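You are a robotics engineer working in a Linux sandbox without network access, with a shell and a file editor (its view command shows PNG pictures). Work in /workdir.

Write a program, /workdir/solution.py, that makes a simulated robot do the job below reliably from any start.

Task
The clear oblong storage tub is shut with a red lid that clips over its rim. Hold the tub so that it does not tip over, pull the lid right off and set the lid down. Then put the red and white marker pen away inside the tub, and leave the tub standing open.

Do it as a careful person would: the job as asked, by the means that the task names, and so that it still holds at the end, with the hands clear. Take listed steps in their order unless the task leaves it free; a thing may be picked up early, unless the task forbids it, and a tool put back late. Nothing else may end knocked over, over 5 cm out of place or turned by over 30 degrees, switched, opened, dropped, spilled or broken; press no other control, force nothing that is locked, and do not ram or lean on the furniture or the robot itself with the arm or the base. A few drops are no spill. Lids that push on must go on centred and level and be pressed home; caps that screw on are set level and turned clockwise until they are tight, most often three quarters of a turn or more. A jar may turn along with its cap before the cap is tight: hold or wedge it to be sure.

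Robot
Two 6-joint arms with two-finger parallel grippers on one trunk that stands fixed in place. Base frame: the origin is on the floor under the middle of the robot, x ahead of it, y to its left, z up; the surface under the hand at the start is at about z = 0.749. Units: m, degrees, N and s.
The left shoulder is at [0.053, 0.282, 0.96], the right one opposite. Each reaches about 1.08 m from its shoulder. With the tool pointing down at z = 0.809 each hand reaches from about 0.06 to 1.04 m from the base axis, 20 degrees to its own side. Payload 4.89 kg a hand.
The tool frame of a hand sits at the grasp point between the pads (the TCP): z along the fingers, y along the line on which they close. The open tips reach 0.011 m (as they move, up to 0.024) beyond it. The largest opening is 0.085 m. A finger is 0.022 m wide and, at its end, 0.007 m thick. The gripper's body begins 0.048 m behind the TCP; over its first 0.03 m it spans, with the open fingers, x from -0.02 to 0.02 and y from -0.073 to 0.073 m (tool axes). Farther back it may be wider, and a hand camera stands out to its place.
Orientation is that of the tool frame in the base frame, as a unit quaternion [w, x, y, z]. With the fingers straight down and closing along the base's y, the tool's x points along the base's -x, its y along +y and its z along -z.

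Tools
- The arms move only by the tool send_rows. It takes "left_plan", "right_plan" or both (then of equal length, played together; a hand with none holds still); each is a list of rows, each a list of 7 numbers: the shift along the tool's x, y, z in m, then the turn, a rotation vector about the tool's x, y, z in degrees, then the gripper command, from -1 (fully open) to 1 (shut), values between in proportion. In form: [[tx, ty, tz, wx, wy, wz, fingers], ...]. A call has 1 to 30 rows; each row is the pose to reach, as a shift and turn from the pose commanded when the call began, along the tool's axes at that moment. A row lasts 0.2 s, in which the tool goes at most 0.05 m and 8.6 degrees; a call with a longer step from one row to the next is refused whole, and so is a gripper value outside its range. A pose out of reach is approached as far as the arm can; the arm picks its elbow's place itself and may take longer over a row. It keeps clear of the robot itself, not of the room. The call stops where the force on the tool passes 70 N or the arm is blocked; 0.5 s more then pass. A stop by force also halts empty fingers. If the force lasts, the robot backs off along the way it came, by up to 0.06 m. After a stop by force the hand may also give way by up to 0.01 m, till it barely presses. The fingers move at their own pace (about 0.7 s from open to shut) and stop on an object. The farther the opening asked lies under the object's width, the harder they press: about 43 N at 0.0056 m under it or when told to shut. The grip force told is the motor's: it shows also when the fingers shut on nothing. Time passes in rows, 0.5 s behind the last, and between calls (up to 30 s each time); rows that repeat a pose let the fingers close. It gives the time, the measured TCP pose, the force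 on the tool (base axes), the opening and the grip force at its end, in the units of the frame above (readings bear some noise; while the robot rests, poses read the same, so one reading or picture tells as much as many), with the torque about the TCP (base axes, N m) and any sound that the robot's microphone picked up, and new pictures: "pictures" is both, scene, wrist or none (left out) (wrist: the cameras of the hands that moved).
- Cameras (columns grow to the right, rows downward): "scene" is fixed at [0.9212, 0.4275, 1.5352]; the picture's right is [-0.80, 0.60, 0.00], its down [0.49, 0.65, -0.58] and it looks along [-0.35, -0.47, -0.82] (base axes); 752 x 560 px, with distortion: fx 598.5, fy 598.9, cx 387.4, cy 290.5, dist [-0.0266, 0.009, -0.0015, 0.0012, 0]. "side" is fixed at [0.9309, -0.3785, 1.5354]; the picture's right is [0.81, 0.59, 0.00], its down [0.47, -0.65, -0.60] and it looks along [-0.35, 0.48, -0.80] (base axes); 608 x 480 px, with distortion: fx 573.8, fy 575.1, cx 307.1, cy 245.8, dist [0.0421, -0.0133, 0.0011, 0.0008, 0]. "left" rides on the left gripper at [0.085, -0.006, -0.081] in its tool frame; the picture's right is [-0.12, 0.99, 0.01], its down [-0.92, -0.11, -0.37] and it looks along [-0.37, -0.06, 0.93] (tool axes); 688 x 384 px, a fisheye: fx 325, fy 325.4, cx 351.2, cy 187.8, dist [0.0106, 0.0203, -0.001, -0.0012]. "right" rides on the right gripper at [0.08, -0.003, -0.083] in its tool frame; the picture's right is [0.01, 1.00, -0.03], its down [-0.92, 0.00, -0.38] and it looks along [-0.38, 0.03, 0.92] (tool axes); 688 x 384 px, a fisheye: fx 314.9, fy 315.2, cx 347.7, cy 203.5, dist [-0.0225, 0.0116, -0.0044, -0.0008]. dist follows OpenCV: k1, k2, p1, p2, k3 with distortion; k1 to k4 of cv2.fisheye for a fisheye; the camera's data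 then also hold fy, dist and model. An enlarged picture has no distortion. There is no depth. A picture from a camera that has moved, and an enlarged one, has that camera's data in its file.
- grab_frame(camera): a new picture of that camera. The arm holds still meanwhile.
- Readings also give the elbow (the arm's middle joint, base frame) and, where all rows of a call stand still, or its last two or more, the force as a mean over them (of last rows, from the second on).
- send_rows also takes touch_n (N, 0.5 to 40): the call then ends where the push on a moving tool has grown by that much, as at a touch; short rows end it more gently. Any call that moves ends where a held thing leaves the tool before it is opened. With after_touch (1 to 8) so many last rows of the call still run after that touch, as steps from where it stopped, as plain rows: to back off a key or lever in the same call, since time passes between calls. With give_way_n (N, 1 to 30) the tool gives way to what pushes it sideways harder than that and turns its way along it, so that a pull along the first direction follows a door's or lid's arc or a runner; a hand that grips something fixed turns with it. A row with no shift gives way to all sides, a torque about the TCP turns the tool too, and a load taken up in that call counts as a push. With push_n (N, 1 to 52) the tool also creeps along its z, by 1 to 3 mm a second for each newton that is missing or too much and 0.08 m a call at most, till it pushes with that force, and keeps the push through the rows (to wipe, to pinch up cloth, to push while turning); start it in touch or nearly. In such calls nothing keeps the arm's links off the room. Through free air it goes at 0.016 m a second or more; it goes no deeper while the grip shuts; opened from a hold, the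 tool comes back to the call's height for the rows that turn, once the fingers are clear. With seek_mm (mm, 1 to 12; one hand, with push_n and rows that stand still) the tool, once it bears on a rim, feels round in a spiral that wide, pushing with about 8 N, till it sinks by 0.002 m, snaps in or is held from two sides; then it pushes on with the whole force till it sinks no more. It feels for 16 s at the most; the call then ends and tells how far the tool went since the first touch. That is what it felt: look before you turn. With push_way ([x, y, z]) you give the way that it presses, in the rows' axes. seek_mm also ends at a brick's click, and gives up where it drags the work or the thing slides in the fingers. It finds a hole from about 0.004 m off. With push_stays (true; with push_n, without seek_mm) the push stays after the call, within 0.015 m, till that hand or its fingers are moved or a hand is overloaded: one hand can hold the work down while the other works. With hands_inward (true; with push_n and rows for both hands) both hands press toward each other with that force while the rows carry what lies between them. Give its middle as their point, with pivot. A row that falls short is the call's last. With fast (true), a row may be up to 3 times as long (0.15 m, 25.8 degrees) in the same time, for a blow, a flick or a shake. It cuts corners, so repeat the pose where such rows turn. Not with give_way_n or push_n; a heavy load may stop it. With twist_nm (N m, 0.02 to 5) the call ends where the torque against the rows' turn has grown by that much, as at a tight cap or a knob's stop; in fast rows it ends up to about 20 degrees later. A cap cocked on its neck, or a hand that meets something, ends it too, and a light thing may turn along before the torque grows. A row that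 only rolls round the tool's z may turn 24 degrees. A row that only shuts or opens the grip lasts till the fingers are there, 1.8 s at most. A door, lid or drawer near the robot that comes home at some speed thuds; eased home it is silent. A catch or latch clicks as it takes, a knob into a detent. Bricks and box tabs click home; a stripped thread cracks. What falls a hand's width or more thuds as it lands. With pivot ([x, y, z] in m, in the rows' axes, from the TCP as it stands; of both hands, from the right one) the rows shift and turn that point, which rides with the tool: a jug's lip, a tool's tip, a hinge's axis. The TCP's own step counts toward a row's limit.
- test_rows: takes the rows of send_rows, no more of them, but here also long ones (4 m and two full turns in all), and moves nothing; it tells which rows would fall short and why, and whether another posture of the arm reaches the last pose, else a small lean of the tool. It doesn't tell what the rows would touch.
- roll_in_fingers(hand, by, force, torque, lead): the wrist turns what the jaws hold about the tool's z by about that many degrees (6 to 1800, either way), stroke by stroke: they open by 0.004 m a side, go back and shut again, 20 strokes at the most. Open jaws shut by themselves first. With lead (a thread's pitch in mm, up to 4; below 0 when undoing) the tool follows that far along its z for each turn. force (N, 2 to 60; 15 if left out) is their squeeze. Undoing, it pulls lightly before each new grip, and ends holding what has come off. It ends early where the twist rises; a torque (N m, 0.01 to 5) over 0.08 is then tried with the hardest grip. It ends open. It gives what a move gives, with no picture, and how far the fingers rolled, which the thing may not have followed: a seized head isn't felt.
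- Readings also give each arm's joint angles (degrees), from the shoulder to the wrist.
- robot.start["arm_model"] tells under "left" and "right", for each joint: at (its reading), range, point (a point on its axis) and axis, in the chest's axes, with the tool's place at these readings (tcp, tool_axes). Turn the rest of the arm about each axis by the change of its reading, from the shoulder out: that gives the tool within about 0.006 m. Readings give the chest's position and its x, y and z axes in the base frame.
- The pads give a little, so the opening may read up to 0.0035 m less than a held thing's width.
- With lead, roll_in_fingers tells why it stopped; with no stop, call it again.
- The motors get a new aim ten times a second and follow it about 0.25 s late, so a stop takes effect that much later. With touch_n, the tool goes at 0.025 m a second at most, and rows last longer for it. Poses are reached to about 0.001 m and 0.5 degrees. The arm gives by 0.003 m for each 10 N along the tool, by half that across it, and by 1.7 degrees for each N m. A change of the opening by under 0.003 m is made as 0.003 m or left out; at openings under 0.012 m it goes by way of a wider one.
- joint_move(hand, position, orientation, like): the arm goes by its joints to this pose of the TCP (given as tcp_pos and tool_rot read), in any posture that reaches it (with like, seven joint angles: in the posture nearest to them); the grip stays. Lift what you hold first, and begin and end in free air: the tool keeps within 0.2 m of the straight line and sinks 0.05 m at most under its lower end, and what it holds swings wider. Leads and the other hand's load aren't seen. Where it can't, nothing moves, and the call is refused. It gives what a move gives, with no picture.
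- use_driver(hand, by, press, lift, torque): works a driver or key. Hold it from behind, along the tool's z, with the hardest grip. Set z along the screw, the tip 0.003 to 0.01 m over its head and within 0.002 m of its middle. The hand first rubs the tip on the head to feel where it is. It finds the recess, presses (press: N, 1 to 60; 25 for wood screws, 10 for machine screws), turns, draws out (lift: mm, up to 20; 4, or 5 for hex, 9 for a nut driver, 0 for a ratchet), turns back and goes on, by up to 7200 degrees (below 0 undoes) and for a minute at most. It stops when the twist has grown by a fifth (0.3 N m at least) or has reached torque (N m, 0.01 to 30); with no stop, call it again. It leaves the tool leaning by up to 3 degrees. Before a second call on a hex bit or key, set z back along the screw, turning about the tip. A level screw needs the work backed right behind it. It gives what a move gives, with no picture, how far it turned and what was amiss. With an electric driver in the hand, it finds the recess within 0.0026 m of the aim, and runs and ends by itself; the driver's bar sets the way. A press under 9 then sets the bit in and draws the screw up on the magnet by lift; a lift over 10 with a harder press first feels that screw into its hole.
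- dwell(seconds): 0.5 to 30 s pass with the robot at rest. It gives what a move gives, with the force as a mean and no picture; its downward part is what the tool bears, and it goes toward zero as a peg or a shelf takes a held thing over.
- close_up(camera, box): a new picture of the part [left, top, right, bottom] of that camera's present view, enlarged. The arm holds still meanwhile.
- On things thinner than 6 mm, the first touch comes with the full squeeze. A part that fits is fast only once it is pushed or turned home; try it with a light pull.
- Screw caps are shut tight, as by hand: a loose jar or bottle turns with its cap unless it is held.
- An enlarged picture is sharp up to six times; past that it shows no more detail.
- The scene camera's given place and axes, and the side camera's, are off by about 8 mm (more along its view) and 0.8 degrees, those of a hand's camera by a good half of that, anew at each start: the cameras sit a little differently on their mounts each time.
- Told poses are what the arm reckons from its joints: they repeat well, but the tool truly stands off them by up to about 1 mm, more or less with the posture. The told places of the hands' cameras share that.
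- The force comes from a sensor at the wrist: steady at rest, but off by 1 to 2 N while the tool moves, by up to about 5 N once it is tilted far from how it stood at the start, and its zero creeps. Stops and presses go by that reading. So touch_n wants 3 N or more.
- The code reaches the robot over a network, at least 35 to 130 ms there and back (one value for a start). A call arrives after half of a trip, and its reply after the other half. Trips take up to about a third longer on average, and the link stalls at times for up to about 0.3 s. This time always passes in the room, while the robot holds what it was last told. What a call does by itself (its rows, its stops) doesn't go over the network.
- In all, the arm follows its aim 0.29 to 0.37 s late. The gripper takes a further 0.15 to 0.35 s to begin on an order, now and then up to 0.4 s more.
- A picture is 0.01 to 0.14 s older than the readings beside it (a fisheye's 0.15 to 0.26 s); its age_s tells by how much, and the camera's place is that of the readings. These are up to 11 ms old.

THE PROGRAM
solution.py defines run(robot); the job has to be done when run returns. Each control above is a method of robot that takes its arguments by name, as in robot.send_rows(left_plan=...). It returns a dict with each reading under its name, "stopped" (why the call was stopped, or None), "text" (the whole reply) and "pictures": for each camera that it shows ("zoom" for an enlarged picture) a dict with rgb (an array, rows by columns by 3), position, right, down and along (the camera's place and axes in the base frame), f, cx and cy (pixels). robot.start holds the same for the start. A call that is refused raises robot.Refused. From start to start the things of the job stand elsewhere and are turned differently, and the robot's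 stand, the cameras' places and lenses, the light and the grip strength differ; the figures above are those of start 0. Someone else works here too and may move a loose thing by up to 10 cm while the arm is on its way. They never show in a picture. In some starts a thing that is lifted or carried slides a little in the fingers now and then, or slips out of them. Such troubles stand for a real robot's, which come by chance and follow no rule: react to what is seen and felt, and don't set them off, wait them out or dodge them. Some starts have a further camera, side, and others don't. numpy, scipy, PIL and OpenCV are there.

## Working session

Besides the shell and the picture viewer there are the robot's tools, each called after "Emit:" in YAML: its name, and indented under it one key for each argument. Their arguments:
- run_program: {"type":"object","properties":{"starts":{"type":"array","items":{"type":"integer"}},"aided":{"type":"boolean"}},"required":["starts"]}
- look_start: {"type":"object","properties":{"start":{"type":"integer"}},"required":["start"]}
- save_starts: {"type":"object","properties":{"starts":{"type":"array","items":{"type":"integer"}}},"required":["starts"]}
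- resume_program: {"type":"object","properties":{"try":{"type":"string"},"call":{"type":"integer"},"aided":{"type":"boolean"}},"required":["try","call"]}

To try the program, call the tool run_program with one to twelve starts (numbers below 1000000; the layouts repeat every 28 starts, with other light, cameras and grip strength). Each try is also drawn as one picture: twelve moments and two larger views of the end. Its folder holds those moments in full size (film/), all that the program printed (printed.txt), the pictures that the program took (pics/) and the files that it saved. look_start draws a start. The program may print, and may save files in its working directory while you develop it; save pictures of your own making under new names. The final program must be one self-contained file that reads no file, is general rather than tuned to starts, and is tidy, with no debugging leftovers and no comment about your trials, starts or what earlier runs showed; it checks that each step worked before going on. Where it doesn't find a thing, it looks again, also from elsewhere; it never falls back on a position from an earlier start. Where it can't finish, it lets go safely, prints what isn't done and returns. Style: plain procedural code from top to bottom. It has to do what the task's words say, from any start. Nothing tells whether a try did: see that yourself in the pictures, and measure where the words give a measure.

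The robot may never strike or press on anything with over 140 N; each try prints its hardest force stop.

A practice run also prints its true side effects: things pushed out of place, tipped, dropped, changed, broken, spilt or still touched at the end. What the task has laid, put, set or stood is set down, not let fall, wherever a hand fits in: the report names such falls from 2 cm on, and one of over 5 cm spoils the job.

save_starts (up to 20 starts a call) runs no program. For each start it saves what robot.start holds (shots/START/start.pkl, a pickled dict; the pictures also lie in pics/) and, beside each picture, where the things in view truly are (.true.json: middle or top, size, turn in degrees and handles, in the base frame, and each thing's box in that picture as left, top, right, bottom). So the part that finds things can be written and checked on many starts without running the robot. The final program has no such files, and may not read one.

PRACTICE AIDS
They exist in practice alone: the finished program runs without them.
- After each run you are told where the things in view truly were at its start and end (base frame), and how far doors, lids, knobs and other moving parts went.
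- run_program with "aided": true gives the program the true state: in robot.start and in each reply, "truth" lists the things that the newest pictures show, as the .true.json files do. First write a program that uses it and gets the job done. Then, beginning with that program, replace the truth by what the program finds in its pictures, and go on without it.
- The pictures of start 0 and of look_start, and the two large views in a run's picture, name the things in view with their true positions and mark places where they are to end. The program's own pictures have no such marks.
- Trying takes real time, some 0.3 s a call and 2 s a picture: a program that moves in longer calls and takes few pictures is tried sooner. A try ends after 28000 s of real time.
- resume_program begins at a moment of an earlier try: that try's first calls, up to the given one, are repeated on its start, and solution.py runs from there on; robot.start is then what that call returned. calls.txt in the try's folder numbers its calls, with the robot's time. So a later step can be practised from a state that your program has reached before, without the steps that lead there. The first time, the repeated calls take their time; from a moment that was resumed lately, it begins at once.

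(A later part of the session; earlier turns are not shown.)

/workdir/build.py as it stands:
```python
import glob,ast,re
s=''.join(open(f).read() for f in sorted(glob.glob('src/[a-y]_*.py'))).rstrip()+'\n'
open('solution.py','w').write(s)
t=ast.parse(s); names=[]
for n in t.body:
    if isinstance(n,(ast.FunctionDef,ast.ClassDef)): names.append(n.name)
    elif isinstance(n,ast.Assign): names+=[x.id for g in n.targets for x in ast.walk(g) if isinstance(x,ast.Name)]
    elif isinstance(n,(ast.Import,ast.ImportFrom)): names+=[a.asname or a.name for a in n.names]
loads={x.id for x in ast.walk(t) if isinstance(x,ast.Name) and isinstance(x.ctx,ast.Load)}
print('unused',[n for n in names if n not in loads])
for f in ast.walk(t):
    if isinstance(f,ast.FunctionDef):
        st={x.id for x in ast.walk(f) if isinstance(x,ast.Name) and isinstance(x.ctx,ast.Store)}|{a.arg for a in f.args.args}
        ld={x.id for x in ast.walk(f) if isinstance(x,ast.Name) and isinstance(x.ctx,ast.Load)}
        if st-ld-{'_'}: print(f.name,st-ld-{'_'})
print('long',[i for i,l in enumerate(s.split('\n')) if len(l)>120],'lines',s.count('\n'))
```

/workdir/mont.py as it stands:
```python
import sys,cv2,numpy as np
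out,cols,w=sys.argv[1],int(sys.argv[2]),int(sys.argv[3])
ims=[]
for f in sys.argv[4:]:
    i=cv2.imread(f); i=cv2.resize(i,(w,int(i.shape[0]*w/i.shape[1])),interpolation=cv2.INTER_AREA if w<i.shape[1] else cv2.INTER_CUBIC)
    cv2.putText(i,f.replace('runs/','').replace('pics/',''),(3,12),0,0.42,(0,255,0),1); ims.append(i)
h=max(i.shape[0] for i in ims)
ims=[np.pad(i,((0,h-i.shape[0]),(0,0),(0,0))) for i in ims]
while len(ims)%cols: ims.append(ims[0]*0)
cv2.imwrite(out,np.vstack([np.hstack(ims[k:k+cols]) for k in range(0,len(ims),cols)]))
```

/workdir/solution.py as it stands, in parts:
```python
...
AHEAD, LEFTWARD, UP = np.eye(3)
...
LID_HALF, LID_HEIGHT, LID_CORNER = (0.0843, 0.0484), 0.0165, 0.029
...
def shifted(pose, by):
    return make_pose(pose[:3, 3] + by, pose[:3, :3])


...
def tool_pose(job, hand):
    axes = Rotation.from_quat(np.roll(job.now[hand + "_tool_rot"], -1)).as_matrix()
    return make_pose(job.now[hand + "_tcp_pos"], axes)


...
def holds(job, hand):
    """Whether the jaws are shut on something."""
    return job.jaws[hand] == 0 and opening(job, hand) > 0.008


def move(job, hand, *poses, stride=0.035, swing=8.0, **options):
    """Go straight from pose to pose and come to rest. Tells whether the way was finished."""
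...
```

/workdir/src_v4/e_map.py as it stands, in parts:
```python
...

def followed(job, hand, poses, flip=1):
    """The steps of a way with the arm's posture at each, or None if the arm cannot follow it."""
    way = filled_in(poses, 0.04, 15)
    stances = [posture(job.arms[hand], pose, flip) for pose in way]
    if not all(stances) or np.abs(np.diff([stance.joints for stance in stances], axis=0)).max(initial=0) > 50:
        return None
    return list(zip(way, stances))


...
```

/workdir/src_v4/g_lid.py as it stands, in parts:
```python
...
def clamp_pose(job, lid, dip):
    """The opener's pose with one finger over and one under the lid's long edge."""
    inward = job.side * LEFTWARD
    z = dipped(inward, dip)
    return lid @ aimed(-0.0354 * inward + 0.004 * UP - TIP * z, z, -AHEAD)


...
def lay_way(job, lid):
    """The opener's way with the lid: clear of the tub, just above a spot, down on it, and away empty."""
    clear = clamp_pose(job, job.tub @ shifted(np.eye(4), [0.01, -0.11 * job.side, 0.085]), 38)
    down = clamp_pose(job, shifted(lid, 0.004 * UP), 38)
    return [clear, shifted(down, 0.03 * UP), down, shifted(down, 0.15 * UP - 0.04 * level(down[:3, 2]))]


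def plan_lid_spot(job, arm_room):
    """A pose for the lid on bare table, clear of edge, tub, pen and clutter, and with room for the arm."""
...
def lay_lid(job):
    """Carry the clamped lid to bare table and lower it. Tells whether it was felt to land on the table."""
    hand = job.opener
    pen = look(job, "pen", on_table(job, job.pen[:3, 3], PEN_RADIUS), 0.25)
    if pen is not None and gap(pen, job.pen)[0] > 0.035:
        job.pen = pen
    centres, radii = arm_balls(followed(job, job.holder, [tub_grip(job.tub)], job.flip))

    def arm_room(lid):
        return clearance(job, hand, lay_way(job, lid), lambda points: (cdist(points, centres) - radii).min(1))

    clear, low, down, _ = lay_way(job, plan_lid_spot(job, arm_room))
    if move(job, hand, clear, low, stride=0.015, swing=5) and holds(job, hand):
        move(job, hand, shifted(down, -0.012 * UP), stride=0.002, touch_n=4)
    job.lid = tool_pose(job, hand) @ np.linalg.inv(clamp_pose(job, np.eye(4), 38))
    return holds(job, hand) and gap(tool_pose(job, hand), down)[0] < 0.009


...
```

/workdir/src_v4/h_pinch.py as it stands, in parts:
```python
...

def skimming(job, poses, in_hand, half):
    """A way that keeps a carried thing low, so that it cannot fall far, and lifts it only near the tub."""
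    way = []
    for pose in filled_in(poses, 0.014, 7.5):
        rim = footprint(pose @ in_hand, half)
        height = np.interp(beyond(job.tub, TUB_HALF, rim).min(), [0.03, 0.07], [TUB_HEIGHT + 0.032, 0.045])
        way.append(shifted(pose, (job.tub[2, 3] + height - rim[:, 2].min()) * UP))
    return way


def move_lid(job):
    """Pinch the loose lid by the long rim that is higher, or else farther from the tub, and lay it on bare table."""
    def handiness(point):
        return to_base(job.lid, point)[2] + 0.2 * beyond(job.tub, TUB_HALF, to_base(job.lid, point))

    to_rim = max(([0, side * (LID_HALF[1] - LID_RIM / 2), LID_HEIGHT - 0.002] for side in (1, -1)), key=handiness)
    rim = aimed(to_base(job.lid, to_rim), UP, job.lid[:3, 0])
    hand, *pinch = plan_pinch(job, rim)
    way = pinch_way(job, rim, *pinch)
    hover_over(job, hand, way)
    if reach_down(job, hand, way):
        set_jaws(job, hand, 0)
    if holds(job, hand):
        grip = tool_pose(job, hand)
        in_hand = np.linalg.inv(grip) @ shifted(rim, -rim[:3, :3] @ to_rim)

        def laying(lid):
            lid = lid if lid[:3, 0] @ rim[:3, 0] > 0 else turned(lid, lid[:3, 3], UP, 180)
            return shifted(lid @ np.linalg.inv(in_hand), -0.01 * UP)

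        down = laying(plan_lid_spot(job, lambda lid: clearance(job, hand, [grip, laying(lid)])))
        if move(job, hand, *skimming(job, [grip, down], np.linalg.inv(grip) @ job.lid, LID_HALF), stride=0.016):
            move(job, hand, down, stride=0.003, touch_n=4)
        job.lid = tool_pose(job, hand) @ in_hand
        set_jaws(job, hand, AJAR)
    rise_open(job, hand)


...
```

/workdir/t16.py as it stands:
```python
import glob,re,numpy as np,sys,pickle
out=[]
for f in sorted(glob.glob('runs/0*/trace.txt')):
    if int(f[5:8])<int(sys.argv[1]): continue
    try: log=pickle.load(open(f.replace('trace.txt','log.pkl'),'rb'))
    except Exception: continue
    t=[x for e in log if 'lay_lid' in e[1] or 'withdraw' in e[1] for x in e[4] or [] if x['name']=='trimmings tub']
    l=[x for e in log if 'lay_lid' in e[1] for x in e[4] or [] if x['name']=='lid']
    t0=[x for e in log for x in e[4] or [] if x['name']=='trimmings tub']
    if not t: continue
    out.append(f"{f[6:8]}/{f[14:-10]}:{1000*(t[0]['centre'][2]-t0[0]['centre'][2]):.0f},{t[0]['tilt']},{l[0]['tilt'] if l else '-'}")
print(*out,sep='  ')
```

View /workdir/m1.png

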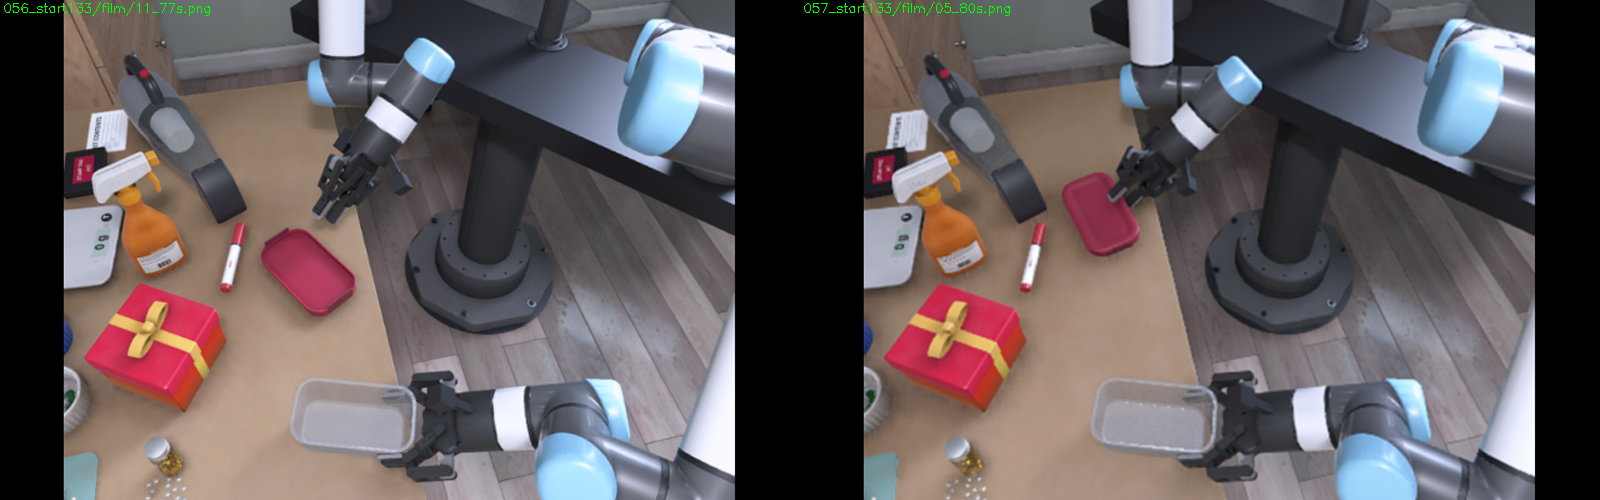

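```bash
cd /workdir && cat > e1.py <<'E'
from ed import sub
import re
s=open('src/h_pinch.py').read()
i=s.index('def skimming'); j=s.index('def move_lid')
sk=s[i:j]
open('src/h_pinch.py','w').write(s[:i]+s[j:])
s=open('src/e_map.py').read()
k=s.index('def followed')
open('src/e_map.py','w').write(s[:k]+sk+s[k:])
s=open('src/g_lid.py').read()
old1='''    """The opener's way with the lid: clear of the tub, just above a spot, down on it, and away empty."""
    clear = clamp_pose(job, job.tub @ shifted(np.eye(4), [0.01, -0.11 * job.side, 0.085]), 38)
    down = clamp_pose(job, shifted(lid, 0.004 * UP), 38)
    return [clear, shifted'''
new1='''    """The opener's way with the lid: beside the tub, just above a spot, down on it, and away empty."""
    beside = clamp_pose(job, job.tub @ shifted(np.eye(4), [0.01, -0.11 * job.side, 0.05]), 38)
    down = clamp_pose(job, shifted(lid, 0.004 * UP), 38)
    return [beside, shifted'''
old2='''    clear, low, down, _ = lay_way(job, plan_lid_spot(job, arm_room))
    if move(job, hand, clear, low, stride=0.015, swing=5) and holds(job, hand):
        move(job, hand, shifted(down, -0.012 * UP), stride=0.002, touch_n=4)
    job.lid = tool_pose(job, hand) @ np.linalg.inv(clamp_pose(job, np.eye(4), 38))
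'''
new2='''    beside, low, down, _ = lay_way(job, plan_lid_spot(job, arm_room))
    in_hand = np.linalg.inv(clamp_pose(job, np.eye(4), 38))
    carry = skimming(job, [beside, low], in_hand, LID_HALF)
    if move(job, hand, *carry, low, stride=0.015, swing=5) and holds(job, hand):
        move(job, hand, shifted(down, -0.012 * UP), stride=0.002, touch_n=4)
    job.lid = tool_pose(job, hand) @ in_hand
'''
assert old1 in s and old2 in s
open('src/g_lid.py','w').write(s.replace(old1,new1).replace(old2,new2))
E
python e1.py && cat hook_drop.py; grep -H "CHOICE set the lid" runs/0[3-4]*/trace.txt | awk '{n=split($1,a,/start|\//); k=a[3]%28; r=$(NF-1); if(!(k in m)||r<m[k]){m[k]=r}} END{for(k in m) printf "%s:%s ", k, m[k]}'; cat src/*.py > solution.py
```

```text
def _PLAN(g): return [['lay_lid/move', int(g.integers(1,9))], ['put_pen_in/move', -int(g.integers(5,11))]]
2:0.022 9:0.026 14:0.022 15:0.022 16:0.023 17:0.022 18:0.026 19:0.020 20:0.025 21:0.023 22:0.021 23:0.021 27:0.026 
```

Emit:
run_program:
  starts: [133,47,79,115,130,50]
  aided: true

```text
start 133: the program ran to its end; ended at 209 s after 105 calls; force stops 0; side effects: none; picture: runs/058_start133/film.png
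truly, at the start (base frame, m): trimmings tub middle [0.85, 0.185, 0.778], turned -54.0 degrees; marker pen middle [0.743, -0.159, 0.757], turned -146.0 degrees; small spray bottle trigger middle [0.783, -0.239, 0.928], turned to -0.0 degrees (shut 0.0, open 20.0); small spray bottle middle [0.812, -0.25, 0.86], turned -20.0 degrees; hand vacuum power button middle [0.606, -0.489, 0.9], slid to -0.0 (shut 0.0, open 0.002); lid middle [0.85, 0.185, 0.807], turned -54.0 degrees; hand vacuum middle [0.628, -0.411, 0.824], turned -106.0 degrees; box lid middle [0.935, -0.098, 0.838], turned -164.0 degrees; kitchen scale tare button middle [0.822, -0.392, 0.767], slid to -0.0 (shut 0.0, open 0.002); gift box middle [0.935, -0.098, 0.793], turned -164.0 degrees
truly, at the end (base frame, m): trimmings tub middle [0.851, 0.186, 0.778], turned -54.0 degrees; marker pen middle [0.848, 0.183, 0.761], turned -56.0 degrees; hand vacuum power button middle [0.606, -0.489, 0.9], slid to -0.0 (shut 0.0, open 0.002); hand vacuum middle [0.628, -0.411, 0.824], turned -106.0 degrees
truly, parts that move: small spray bottle trigger turns from 0 (shut) to 20 (open) degrees: -0 at the start, -0 to -0 on the way, -0 at the end; hand vacuum power button slides from 0 (shut) to 2 (open) mm: -0 at the start, -0 to -0 on the way, -0 at the end; kitchen scale tare button slides from 0 (shut) to 2 (open) mm: -0 at the start, -0 to -0 on the way, -0 at the end; top pedestal drawer slides from 0 (shut) to 455 (open) mm: 0 at the start, 0 to 0 on the way, 0 at the end; ink pad lid turns from 0 (shut) to 178 (open) degrees: -0 at the start, -0 to -0 on the way, -0 at the end
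The lid lies on the table, and the pen is inside the open tub.

start 47: the program ran to its end; ended at 167 s after 84 calls; force stops 0; side effects: none; picture: runs/058_start47/film.png
truly, at the start (base frame, m): trimmings tub middle [0.874, 0.037, 0.77], turned -52.0 degrees; marker pen middle [0.761, -0.053, 0.749], turned 148.0 degrees; small spray bottle trigger middle [0.721, -0.278, 0.92], turned to -0.0 degrees (shut 0.0, open 20.0); small spray bottle middle [0.732, -0.306, 0.852], turned -70.0 degrees; box lid middle [0.87, -0.249, 0.836], turned -110.0 degrees; hand vacuum power button middle [0.513, -0.57, 0.892], slid to -0.0 (shut 0.0, open 0.002); hand vacuum middle [0.569, -0.512, 0.816], turned -134.0 degrees; kitchen scale tare button middle [0.751, -0.523, 0.759], slid to -0.0 (shut 0.0, open 0.002); gift box middle [0.87, -0.249, 0.788], turned -110.0 degrees; lid middle [0.874, 0.037, 0.799], turned -52.0 degrees; ink pad lid middle [0.678, -0.618, 0.756], turned to -0.0 degrees (shut 0.0, open 178.0); ink pad middle [0.68, -0.62, 0.747], turned -141.0 degrees; kitchen scale middle [0.845, -0.561, 0.749], turned -145.0 degrees; sequin dish middle [0.953, -0.427, 0.763], turned -138.0 degrees; light green pom-pom middle [0.995, -0.316, 0.753], turned -112.0 degrees; light green pom-pom middle [0.999, -0.326, 0.753], turned -112.0 degrees
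truly, at the end (base frame, m): trimmings tub middle [0.875, 0.037, 0.77], turned -51.0 degrees; marker pen middle [0.875, 0.033, 0.754], turned 127.0 degrees; hand vacuum power button middle [0.513, -0.57, 0.892], slid to -0.0 (shut 0.0, open 0.002); hand vacuum middle [0.569, -0.512, 0.816], turned -134.0 degrees; small spray bottle trigger middle [0.721, -0.278, 0.92], turned to -0.0 degrees (shut 0.0, open 20.0)
truly, parts that move: small spray bottle trigger turns from 0 (shut) to 20 (open) degrees: -0 at the start, -0 to -0 on the way, -0 at the end; hand vacuum power button slides from 0 (shut) to 2 (open) mm: -0 at the start, -0 to -0 on the way, -0 at the end; kitchen scale tare button slides from 0 (shut) to 2 (open) mm: -0 at the start, -0 to -0 on the way, -0 at the end; ink pad lid turns from 0 (shut) to 178 (open) degrees: -0 at the start, -0 to -0 on the way, -0 at the end; top pedestal drawer slides from 0 (shut) to 455 (open) mm: 0 at the start, 0 to 0 on the way, 0 at the end
The lid lies on the table, and the pen is inside the open tub.

start 79: the program ran to its end; ended at 166 s after 89 calls; force stops 0; side effects: none; picture: runs/058_start79/film.png
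truly, at the start (base frame, m): trimmings tub middle [0.527, 0.623, 0.779], turned 9.0 degrees; marker pen middle [0.552, 0.303, 0.757], turned -14.0 degrees; lid middle [0.527, 0.623, 0.808], turned 9.0 degrees; small spray bottle trigger middle [0.68, 0.298, 0.929], turned to -0.0 degrees (shut 0.0, open 20.0); hand vacuum power button middle [0.725, -0.069, 0.9], slid to -0.0 (shut 0.0, open 0.002); hand vacuum middle [0.728, 0.011, 0.824], turned -92.0 degrees; box lid middle [0.746, 0.437, 0.841], turned -140.0 degrees; small spray bottle middle [0.7, 0.275, 0.861], turned -49.0 degrees; gift box middle [0.746, 0.437, 0.795], turned -140.0 degrees; gold sequin jar cap middle [0.796, 0.57, 0.822], turned -77.0 degrees; gold sequin jar middle [0.796, 0.57, 0.786], turned -77.0 degrees
truly, at the end (base frame, m): trimmings tub middle [0.528, 0.623, 0.779], turned 10.0 degrees; marker pen middle [0.53, 0.622, 0.761], turned 10.0 degrees; small spray bottle trigger middle [0.68, 0.298, 0.929], turned to -0.0 degrees (shut 0.0, open 20.0); small spray bottle middle [0.7, 0.275, 0.861], turned -49.0 degrees; box lid middle [0.746, 0.437, 0.841], turned -140.0 degrees; lid middle [0.54, 0.167, 0.762], turned -5.0 degrees
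truly, parts that move: small spray bottle trigger turns from 0 (shut) to 20 (open) degrees: -0 at the start, -0 to -0 on the way, -0 at the end; hand vacuum power button slides from 0 (shut) to 2 (open) mm: -0 at the start, -0 to -0 on the way, -0 at the end; top pedestal drawer slides from 0 (shut) to 455 (open) mm: 0 at the start, 0 to 0 on the way, 0 at the end; ink pad lid turns from 0 (shut) to 178 (open) degrees: -0 at the start, -0 to -0 on the way, -0 at the end; kitchen scale tare button slides from 0 (shut) to 2 (open) mm: -0 at the start, -0 to -0 on the way, -0 at the end
The lid lies on the table, and the pen is inside the open tub.

start 115: the program ran to its end; ended at 172 s after 87 calls; force stops 0; side effects: none; picture: runs/058_start115/film.png
truly, at the start (base frame, m): trimmings tub middle [0.817, 0.216, 0.787], turned -47.0 degrees; marker pen middle [0.529, -0.155, 0.766], turned -80.0 degrees; small spray bottle trigger middle [0.805, -0.169, 0.937], turned to -0.0 degrees (shut 0.0, open 20.0); hand vacuum power button middle [0.55, -0.4, 0.909], slid to -0.0 (shut 0.0, open 0.002); lid middle [0.817, 0.216, 0.816], turned -47.0 degrees; small spray bottle middle [0.82, -0.196, 0.869], turned -62.0 degrees; hand vacuum middle [0.62, -0.36, 0.833], turned -150.0 degrees; box lid middle [0.867, -0.059, 0.851], turned -140.0 degrees; gift box middle [0.867, -0.059, 0.804], turned -140.0 degrees
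truly, at the end (base frame, m): trimmings tub middle [0.818, 0.217, 0.787], turned -47.0 degrees; marker pen middle [0.82, 0.217, 0.77], turned 133.0 degrees; hand vacuum power button middle [0.55, -0.4, 0.909], slid to -0.0 (shut 0.0, open 0.002); hand vacuum middle [0.62, -0.36, 0.833], turned -150.0 degrees
truly, parts that move: small spray bottle trigger turns from 0 (shut) to 20 (open) degrees: -0 at the start, -0 to -0 on the way, -0 at the end; hand vacuum power button slides from 0 (shut) to 2 (open) mm: -0 at the start, -0 to -0 on the way, -0 at the end; kitchen scale tare button slides from 0 (shut) to 2 (open) mm: -0 at the start, -0 to -0 on the way, -0 at the end; ink pad lid turns from 0 (shut) to 178 (open) degrees: -0 at the start, -0 to -0 on the way, -0 at the end; top pedestal drawer slides from 0 (shut) to 455 (open) mm: 0 at the start, 0 to 0 on the way, 0 at the end
The lid lies on the table, and the pen is inside the open tub.

start 130: the program ran to its end; ended at 171 s after 88 calls; force stops 0; side effects: none; picture: runs/058_start130/film.png
truly, at the start (base frame, m): trimmings tub middle [0.854, 0.123, 0.79], turned -34.0 degrees; marker pen middle [0.546, -0.183, 0.769], turned -173.0 degrees; small spray bottle trigger middle [0.735, -0.286, 0.94], turned to -0.0 degrees (shut 0.0, open 20.0); lid middle [0.854, 0.123, 0.819], turned -34.0 degrees; small spray bottle middle [0.757, -0.308, 0.872], turned -45.0 degrees; hand vacuum power button middle [0.545, -0.551, 0.912], slid to -0.0 (shut 0.0, open 0.002); box lid middle [0.886, -0.233, 0.857], turned -143.0 degrees
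truly, at the end (base frame, m): trimmings tub middle [0.855, 0.122, 0.79], turned -34.0 degrees; marker pen middle [0.858, 0.123, 0.773], turned 146.0 degrees; hand vacuum power button middle [0.545, -0.551, 0.912], slid to -0.0 (shut 0.0, open 0.002); hand vacuum middle [0.602, -0.495, 0.836], turned -135.0 degrees; small spray bottle trigger middle [0.735, -0.286, 0.94], turned to -0.0 degrees (shut 0.0, open 20.0)
truly, parts that move: small spray bottle trigger turns from 0 (shut) to 20 (open) degrees: -0 at the start, -0 to -0 on the way, -0 at the end; hand vacuum power button slides from 0 (shut) to 2 (open) mm: -0 at the start, -0 to -0 on the way, -0 at the end; kitchen scale tare button slides from 0 (shut) to 2 (open) mm: -0 at the start, -0 to -0 on the way, -0 at the end; ink pad lid turns from 0 (shut) to 178 (open) degrees: -0 at the start, -0 to -0 on the way, -0 at the end; top pedestal drawer slides from 0 (shut) to 455 (open) mm: 0 at the start, 0 to 0 on the way, 0 at the end
The lid lies on the table, and the pen is inside the open tub.

start 50: the program ran to its end; ended at 196 s after 102 calls; force stops 0; side effects: none; picture: runs/058_start50/film.png
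truly, at the start (base frame, m): trimmings tub middle [0.889, 0.055, 0.782], turned -51.0 degrees; marker pen middle [0.821, -0.125, 0.761], turned -175.0 degrees; small spray bottle trigger middle [0.761, -0.318, 0.932], turned to -0.0 degrees (shut 0.0, open 20.0); small spray bottle middle [0.791, -0.321, 0.865], turned -6.0 degrees; hand vacuum power button middle [0.557, -0.579, 0.904], slid to -0.0 (shut 0.0, open 0.002); hand vacuum middle [0.595, -0.508, 0.828], turned -118.0 degrees; box lid middle [0.93, -0.283, 0.844], turned -163.0 degrees; kitchen scale tare button middle [0.792, -0.512, 0.771], slid to -0.0 (shut 0.0, open 0.002)
truly, at the end (base frame, m): trimmings tub middle [0.888, 0.053, 0.783], turned -51.0 degrees; marker pen middle [0.889, 0.051, 0.765], turned -51.0 degrees; hand vacuum power button middle [0.557, -0.579, 0.904], slid to -0.0 (shut 0.0, open 0.002); hand vacuum middle [0.595, -0.508, 0.828], turned -118.0 degrees; small spray bottle trigger middle [0.761, -0.318, 0.932], turned to -0.0 degrees (shut 0.0, open 20.0)
truly, parts that move: small spray bottle trigger turns from 0 (shut) to 20 (open) degrees: -0 at the start, -0 to -0 on the way, -0 at the end; hand vacuum power button slides from 0 (shut) to 2 (open) mm: -0 at the start, -0 to -0 on the way, -0 at the end; kitchen scale tare button slides from 0 (shut) to 2 (open) mm: -0 at the start, -0 to -0 on the way, -0 at the end; top pedestal drawer slides from 0 (shut) to 455 (open) mm: 0 at the start, 0 to 0 on the way, 0 at the end
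The lid lies on the table, and the pen is inside the open tub.
```

```bash
cd /workdir && for n in 133 47 79 115 130 50; do echo == $n; grep "CHOICE set\|lay_lid/move\|left the tool\|LOCATED pen" runs/058_start$n/trace.txt | sed 's/set_lid_down\///; s/STOP stopped in row \([0-9]*\) ([a-z]* hand): the force on the tool changed.*/TOUCH \1/; s/LOCATED \(...\) .*| true/\1/' | cut -c1-150 | head -6; done; python t16.py 58; python mont.py m1.png 4 400 runs/058_start{133,47,79,115,130,50}/film/0[56]_*
```

```text
== 133
     CHOICE set the lid down [0.4, 0.1, -75.0] room 0.023 0.5s
36 lay_lid/move r t 71.9 [0.5712, -0.0844, 0.8111] F [0.1, 0.2, -1.0] w 0.0204  
37 lay_lid/move r t 73.6 [0.5536, -0.1049, 0.8052] F [-0.6, 0.2, -0.5] w 0.0204  
38 lay_lid/move r t 77.8 [0.5537, -0.1038, 0.776] F [-0.6, 0.5, -0.1] w 0.0204 TOUCH 18
     pen [0.743, -0.159, 0.757] -146.0 tilt 0 z [0.748, 0.766]
68 stow_pen/advance_pen/bring_pen_nearer/move l t 133.9 [0.6362, -0.1237, 0.8139] F [-0.5, -0.3, 0.8] w 0.0 STOP stopped in row 10 (left hand): the he
== 47
     CHOICE set the lid down [0.3, 0.12, -45.0] room 0.023 0.6s
36 lay_lid/move r t 71.2 [0.6112, -0.1749, 0.8005] F [0.2, -1.0, 1.3] w 0.0204  
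37 lay_lid/move r t 75.6 [0.611, -0.1736, 0.7683] F [0.6, -0.9, 2.5] w 0.0204 TOUCH 19
     pen [0.761, -0.053, 0.749] 148.0 tilt 0 z [0.74, 0.758]
     pen [0.875, 0.033, 0.754] 127.0 tilt 36 z [0.74, 0.767]
== 79
     CHOICE set the lid down [0.38, 0.12, 0.0] room 0.026 0.1s
39 lay_lid/move r t 71.3 [0.5335, 0.1347, 0.8123] F [-1.2, 0.5, -1.5] w 0.0203  
40 lay_lid/move r t 73.0 [0.5342, 0.1072, 0.8055] F [-1.2, 0.2, -0.9] w 0.0203  
41 lay_lid/move r t 77.1 [0.5342, 0.1075, 0.7762] F [-1.3, 0.4, -0.1] w 0.0203 TOUCH 18
     pen [0.552, 0.303, 0.757] -14.0 tilt 0 z [0.748, 0.766]
     pen [0.53, 0.622, 0.761] 10.0 tilt 0 z [0.752, 0.77]
== 115
     CHOICE set the lid down [0.18, 0.12, -15.0] room 0.018 1.1s
38 lay_lid/move r t 69.7 [0.6864, 0.0231, 0.8171] F [0.3, -1.6, -1.5] w 0.0204  
39 lay_lid/move r t 74.1 [0.686, 0.023, 0.7852] F [0.1, -1.8, -0.7] w 0.0204 TOUCH 19
     pen [0.529, -0.155, 0.766] -80.0 tilt 0 z [0.757, 0.775]
     pen [0.82, 0.217, 0.77] 133.0 tilt 0 z [0.761, 0.779]
== 130
     CHOICE set the lid down [0.16, 0.12, 0.0] room 0.026 1.5s
36 lay_lid/move r t 70.8 [0.7342, -0.0607, 0.8178] F [1.2, 0.5, 0.3] w 0.0204  
37 lay_lid/move r t 75.0 [0.7351, -0.06, 0.7881] F [1.8, 0.3, 2.3] w 0.0204 TOUCH 18
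     pen [0.546, -0.183, 0.769] -173.0 tilt 0 z [0.76, 0.778]
     pen [0.858, 0.123, 0.773] 146.0 tilt 0 z [0.764, 0.782]
== 50
     CHOICE set the lid down [0.38, 0.11, -60.0] room 0.023 1.0s
37 lay_lid/move r t 72.5 [0.582, -0.1912, 0.815] F [-0.4, 1.7, -0.6] w 0.0204  
38 lay_lid/move r t 74.1 [0.5721, -0.2008, 0.8108] F [-0.4, 1.5, 0.0] w 0.0204  
39 lay_lid/move r t 78.3 [0.5718, -0.2013, 0.7799] F [-0.6, 1.3, -0.2] w 0.0204 TOUCH 18
     pen [0.821, -0.125, 0.761] -175.0 tilt 0 z [0.752, 0.77]
     pen [0.761, -0.134, 0.761] -175.0 tilt 0 z [0.752, 0.77]
58/115:4,3,10  58/130:1,0,12  58/133:4,3,11  58/47:4,3,12  58/50:2,2,12  58/79:4,4,11
```

View /workdir/m1.png

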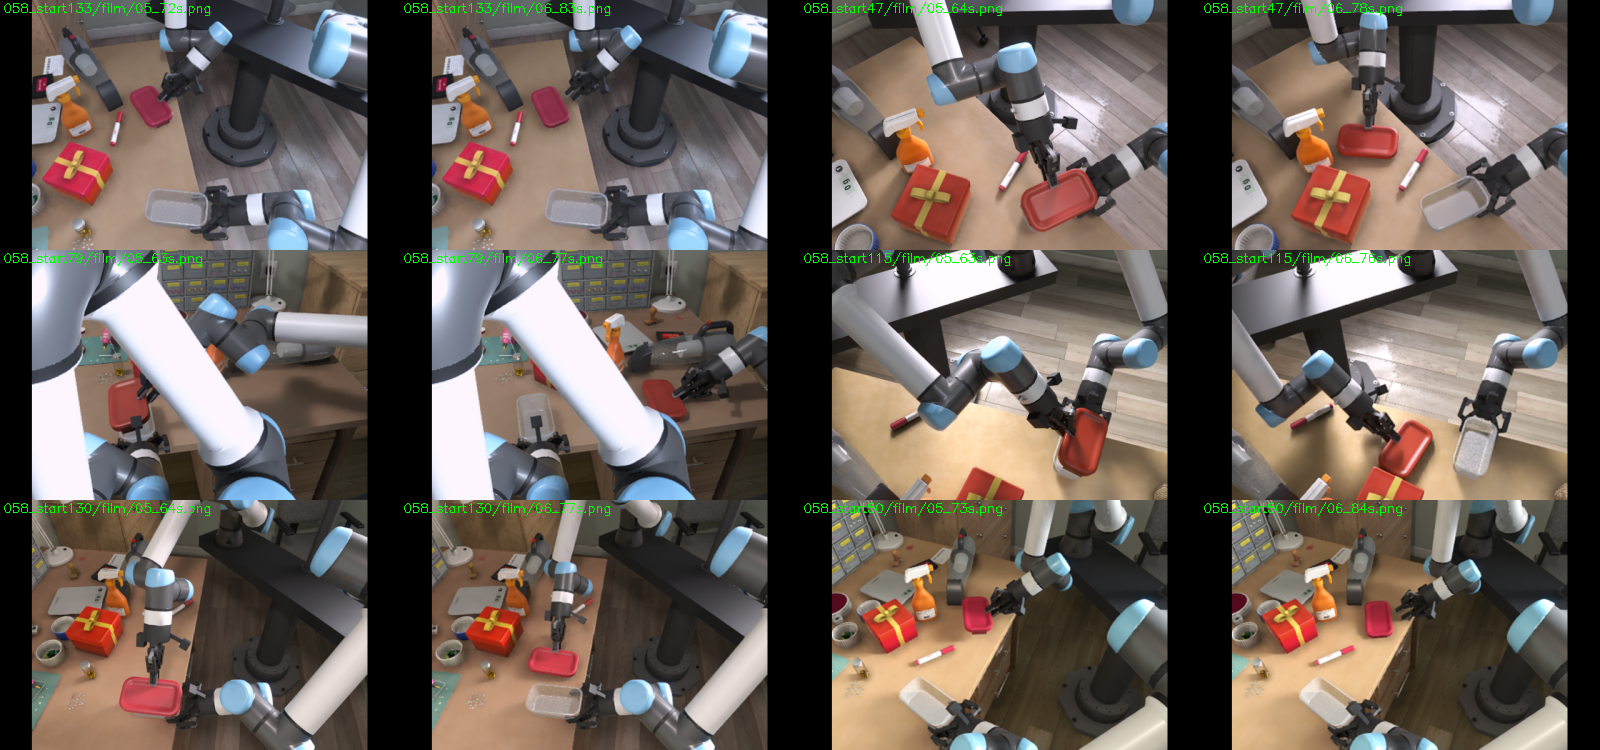

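```bash
cd /workdir && python build.py && cp solution.py v5.py && rm -rf src_v5 && cp -r src src_v5 && diff v4.py v5.py | grep -c '^[<>]'
```

```text
unused ['run']
long [] lines 1315
34
```

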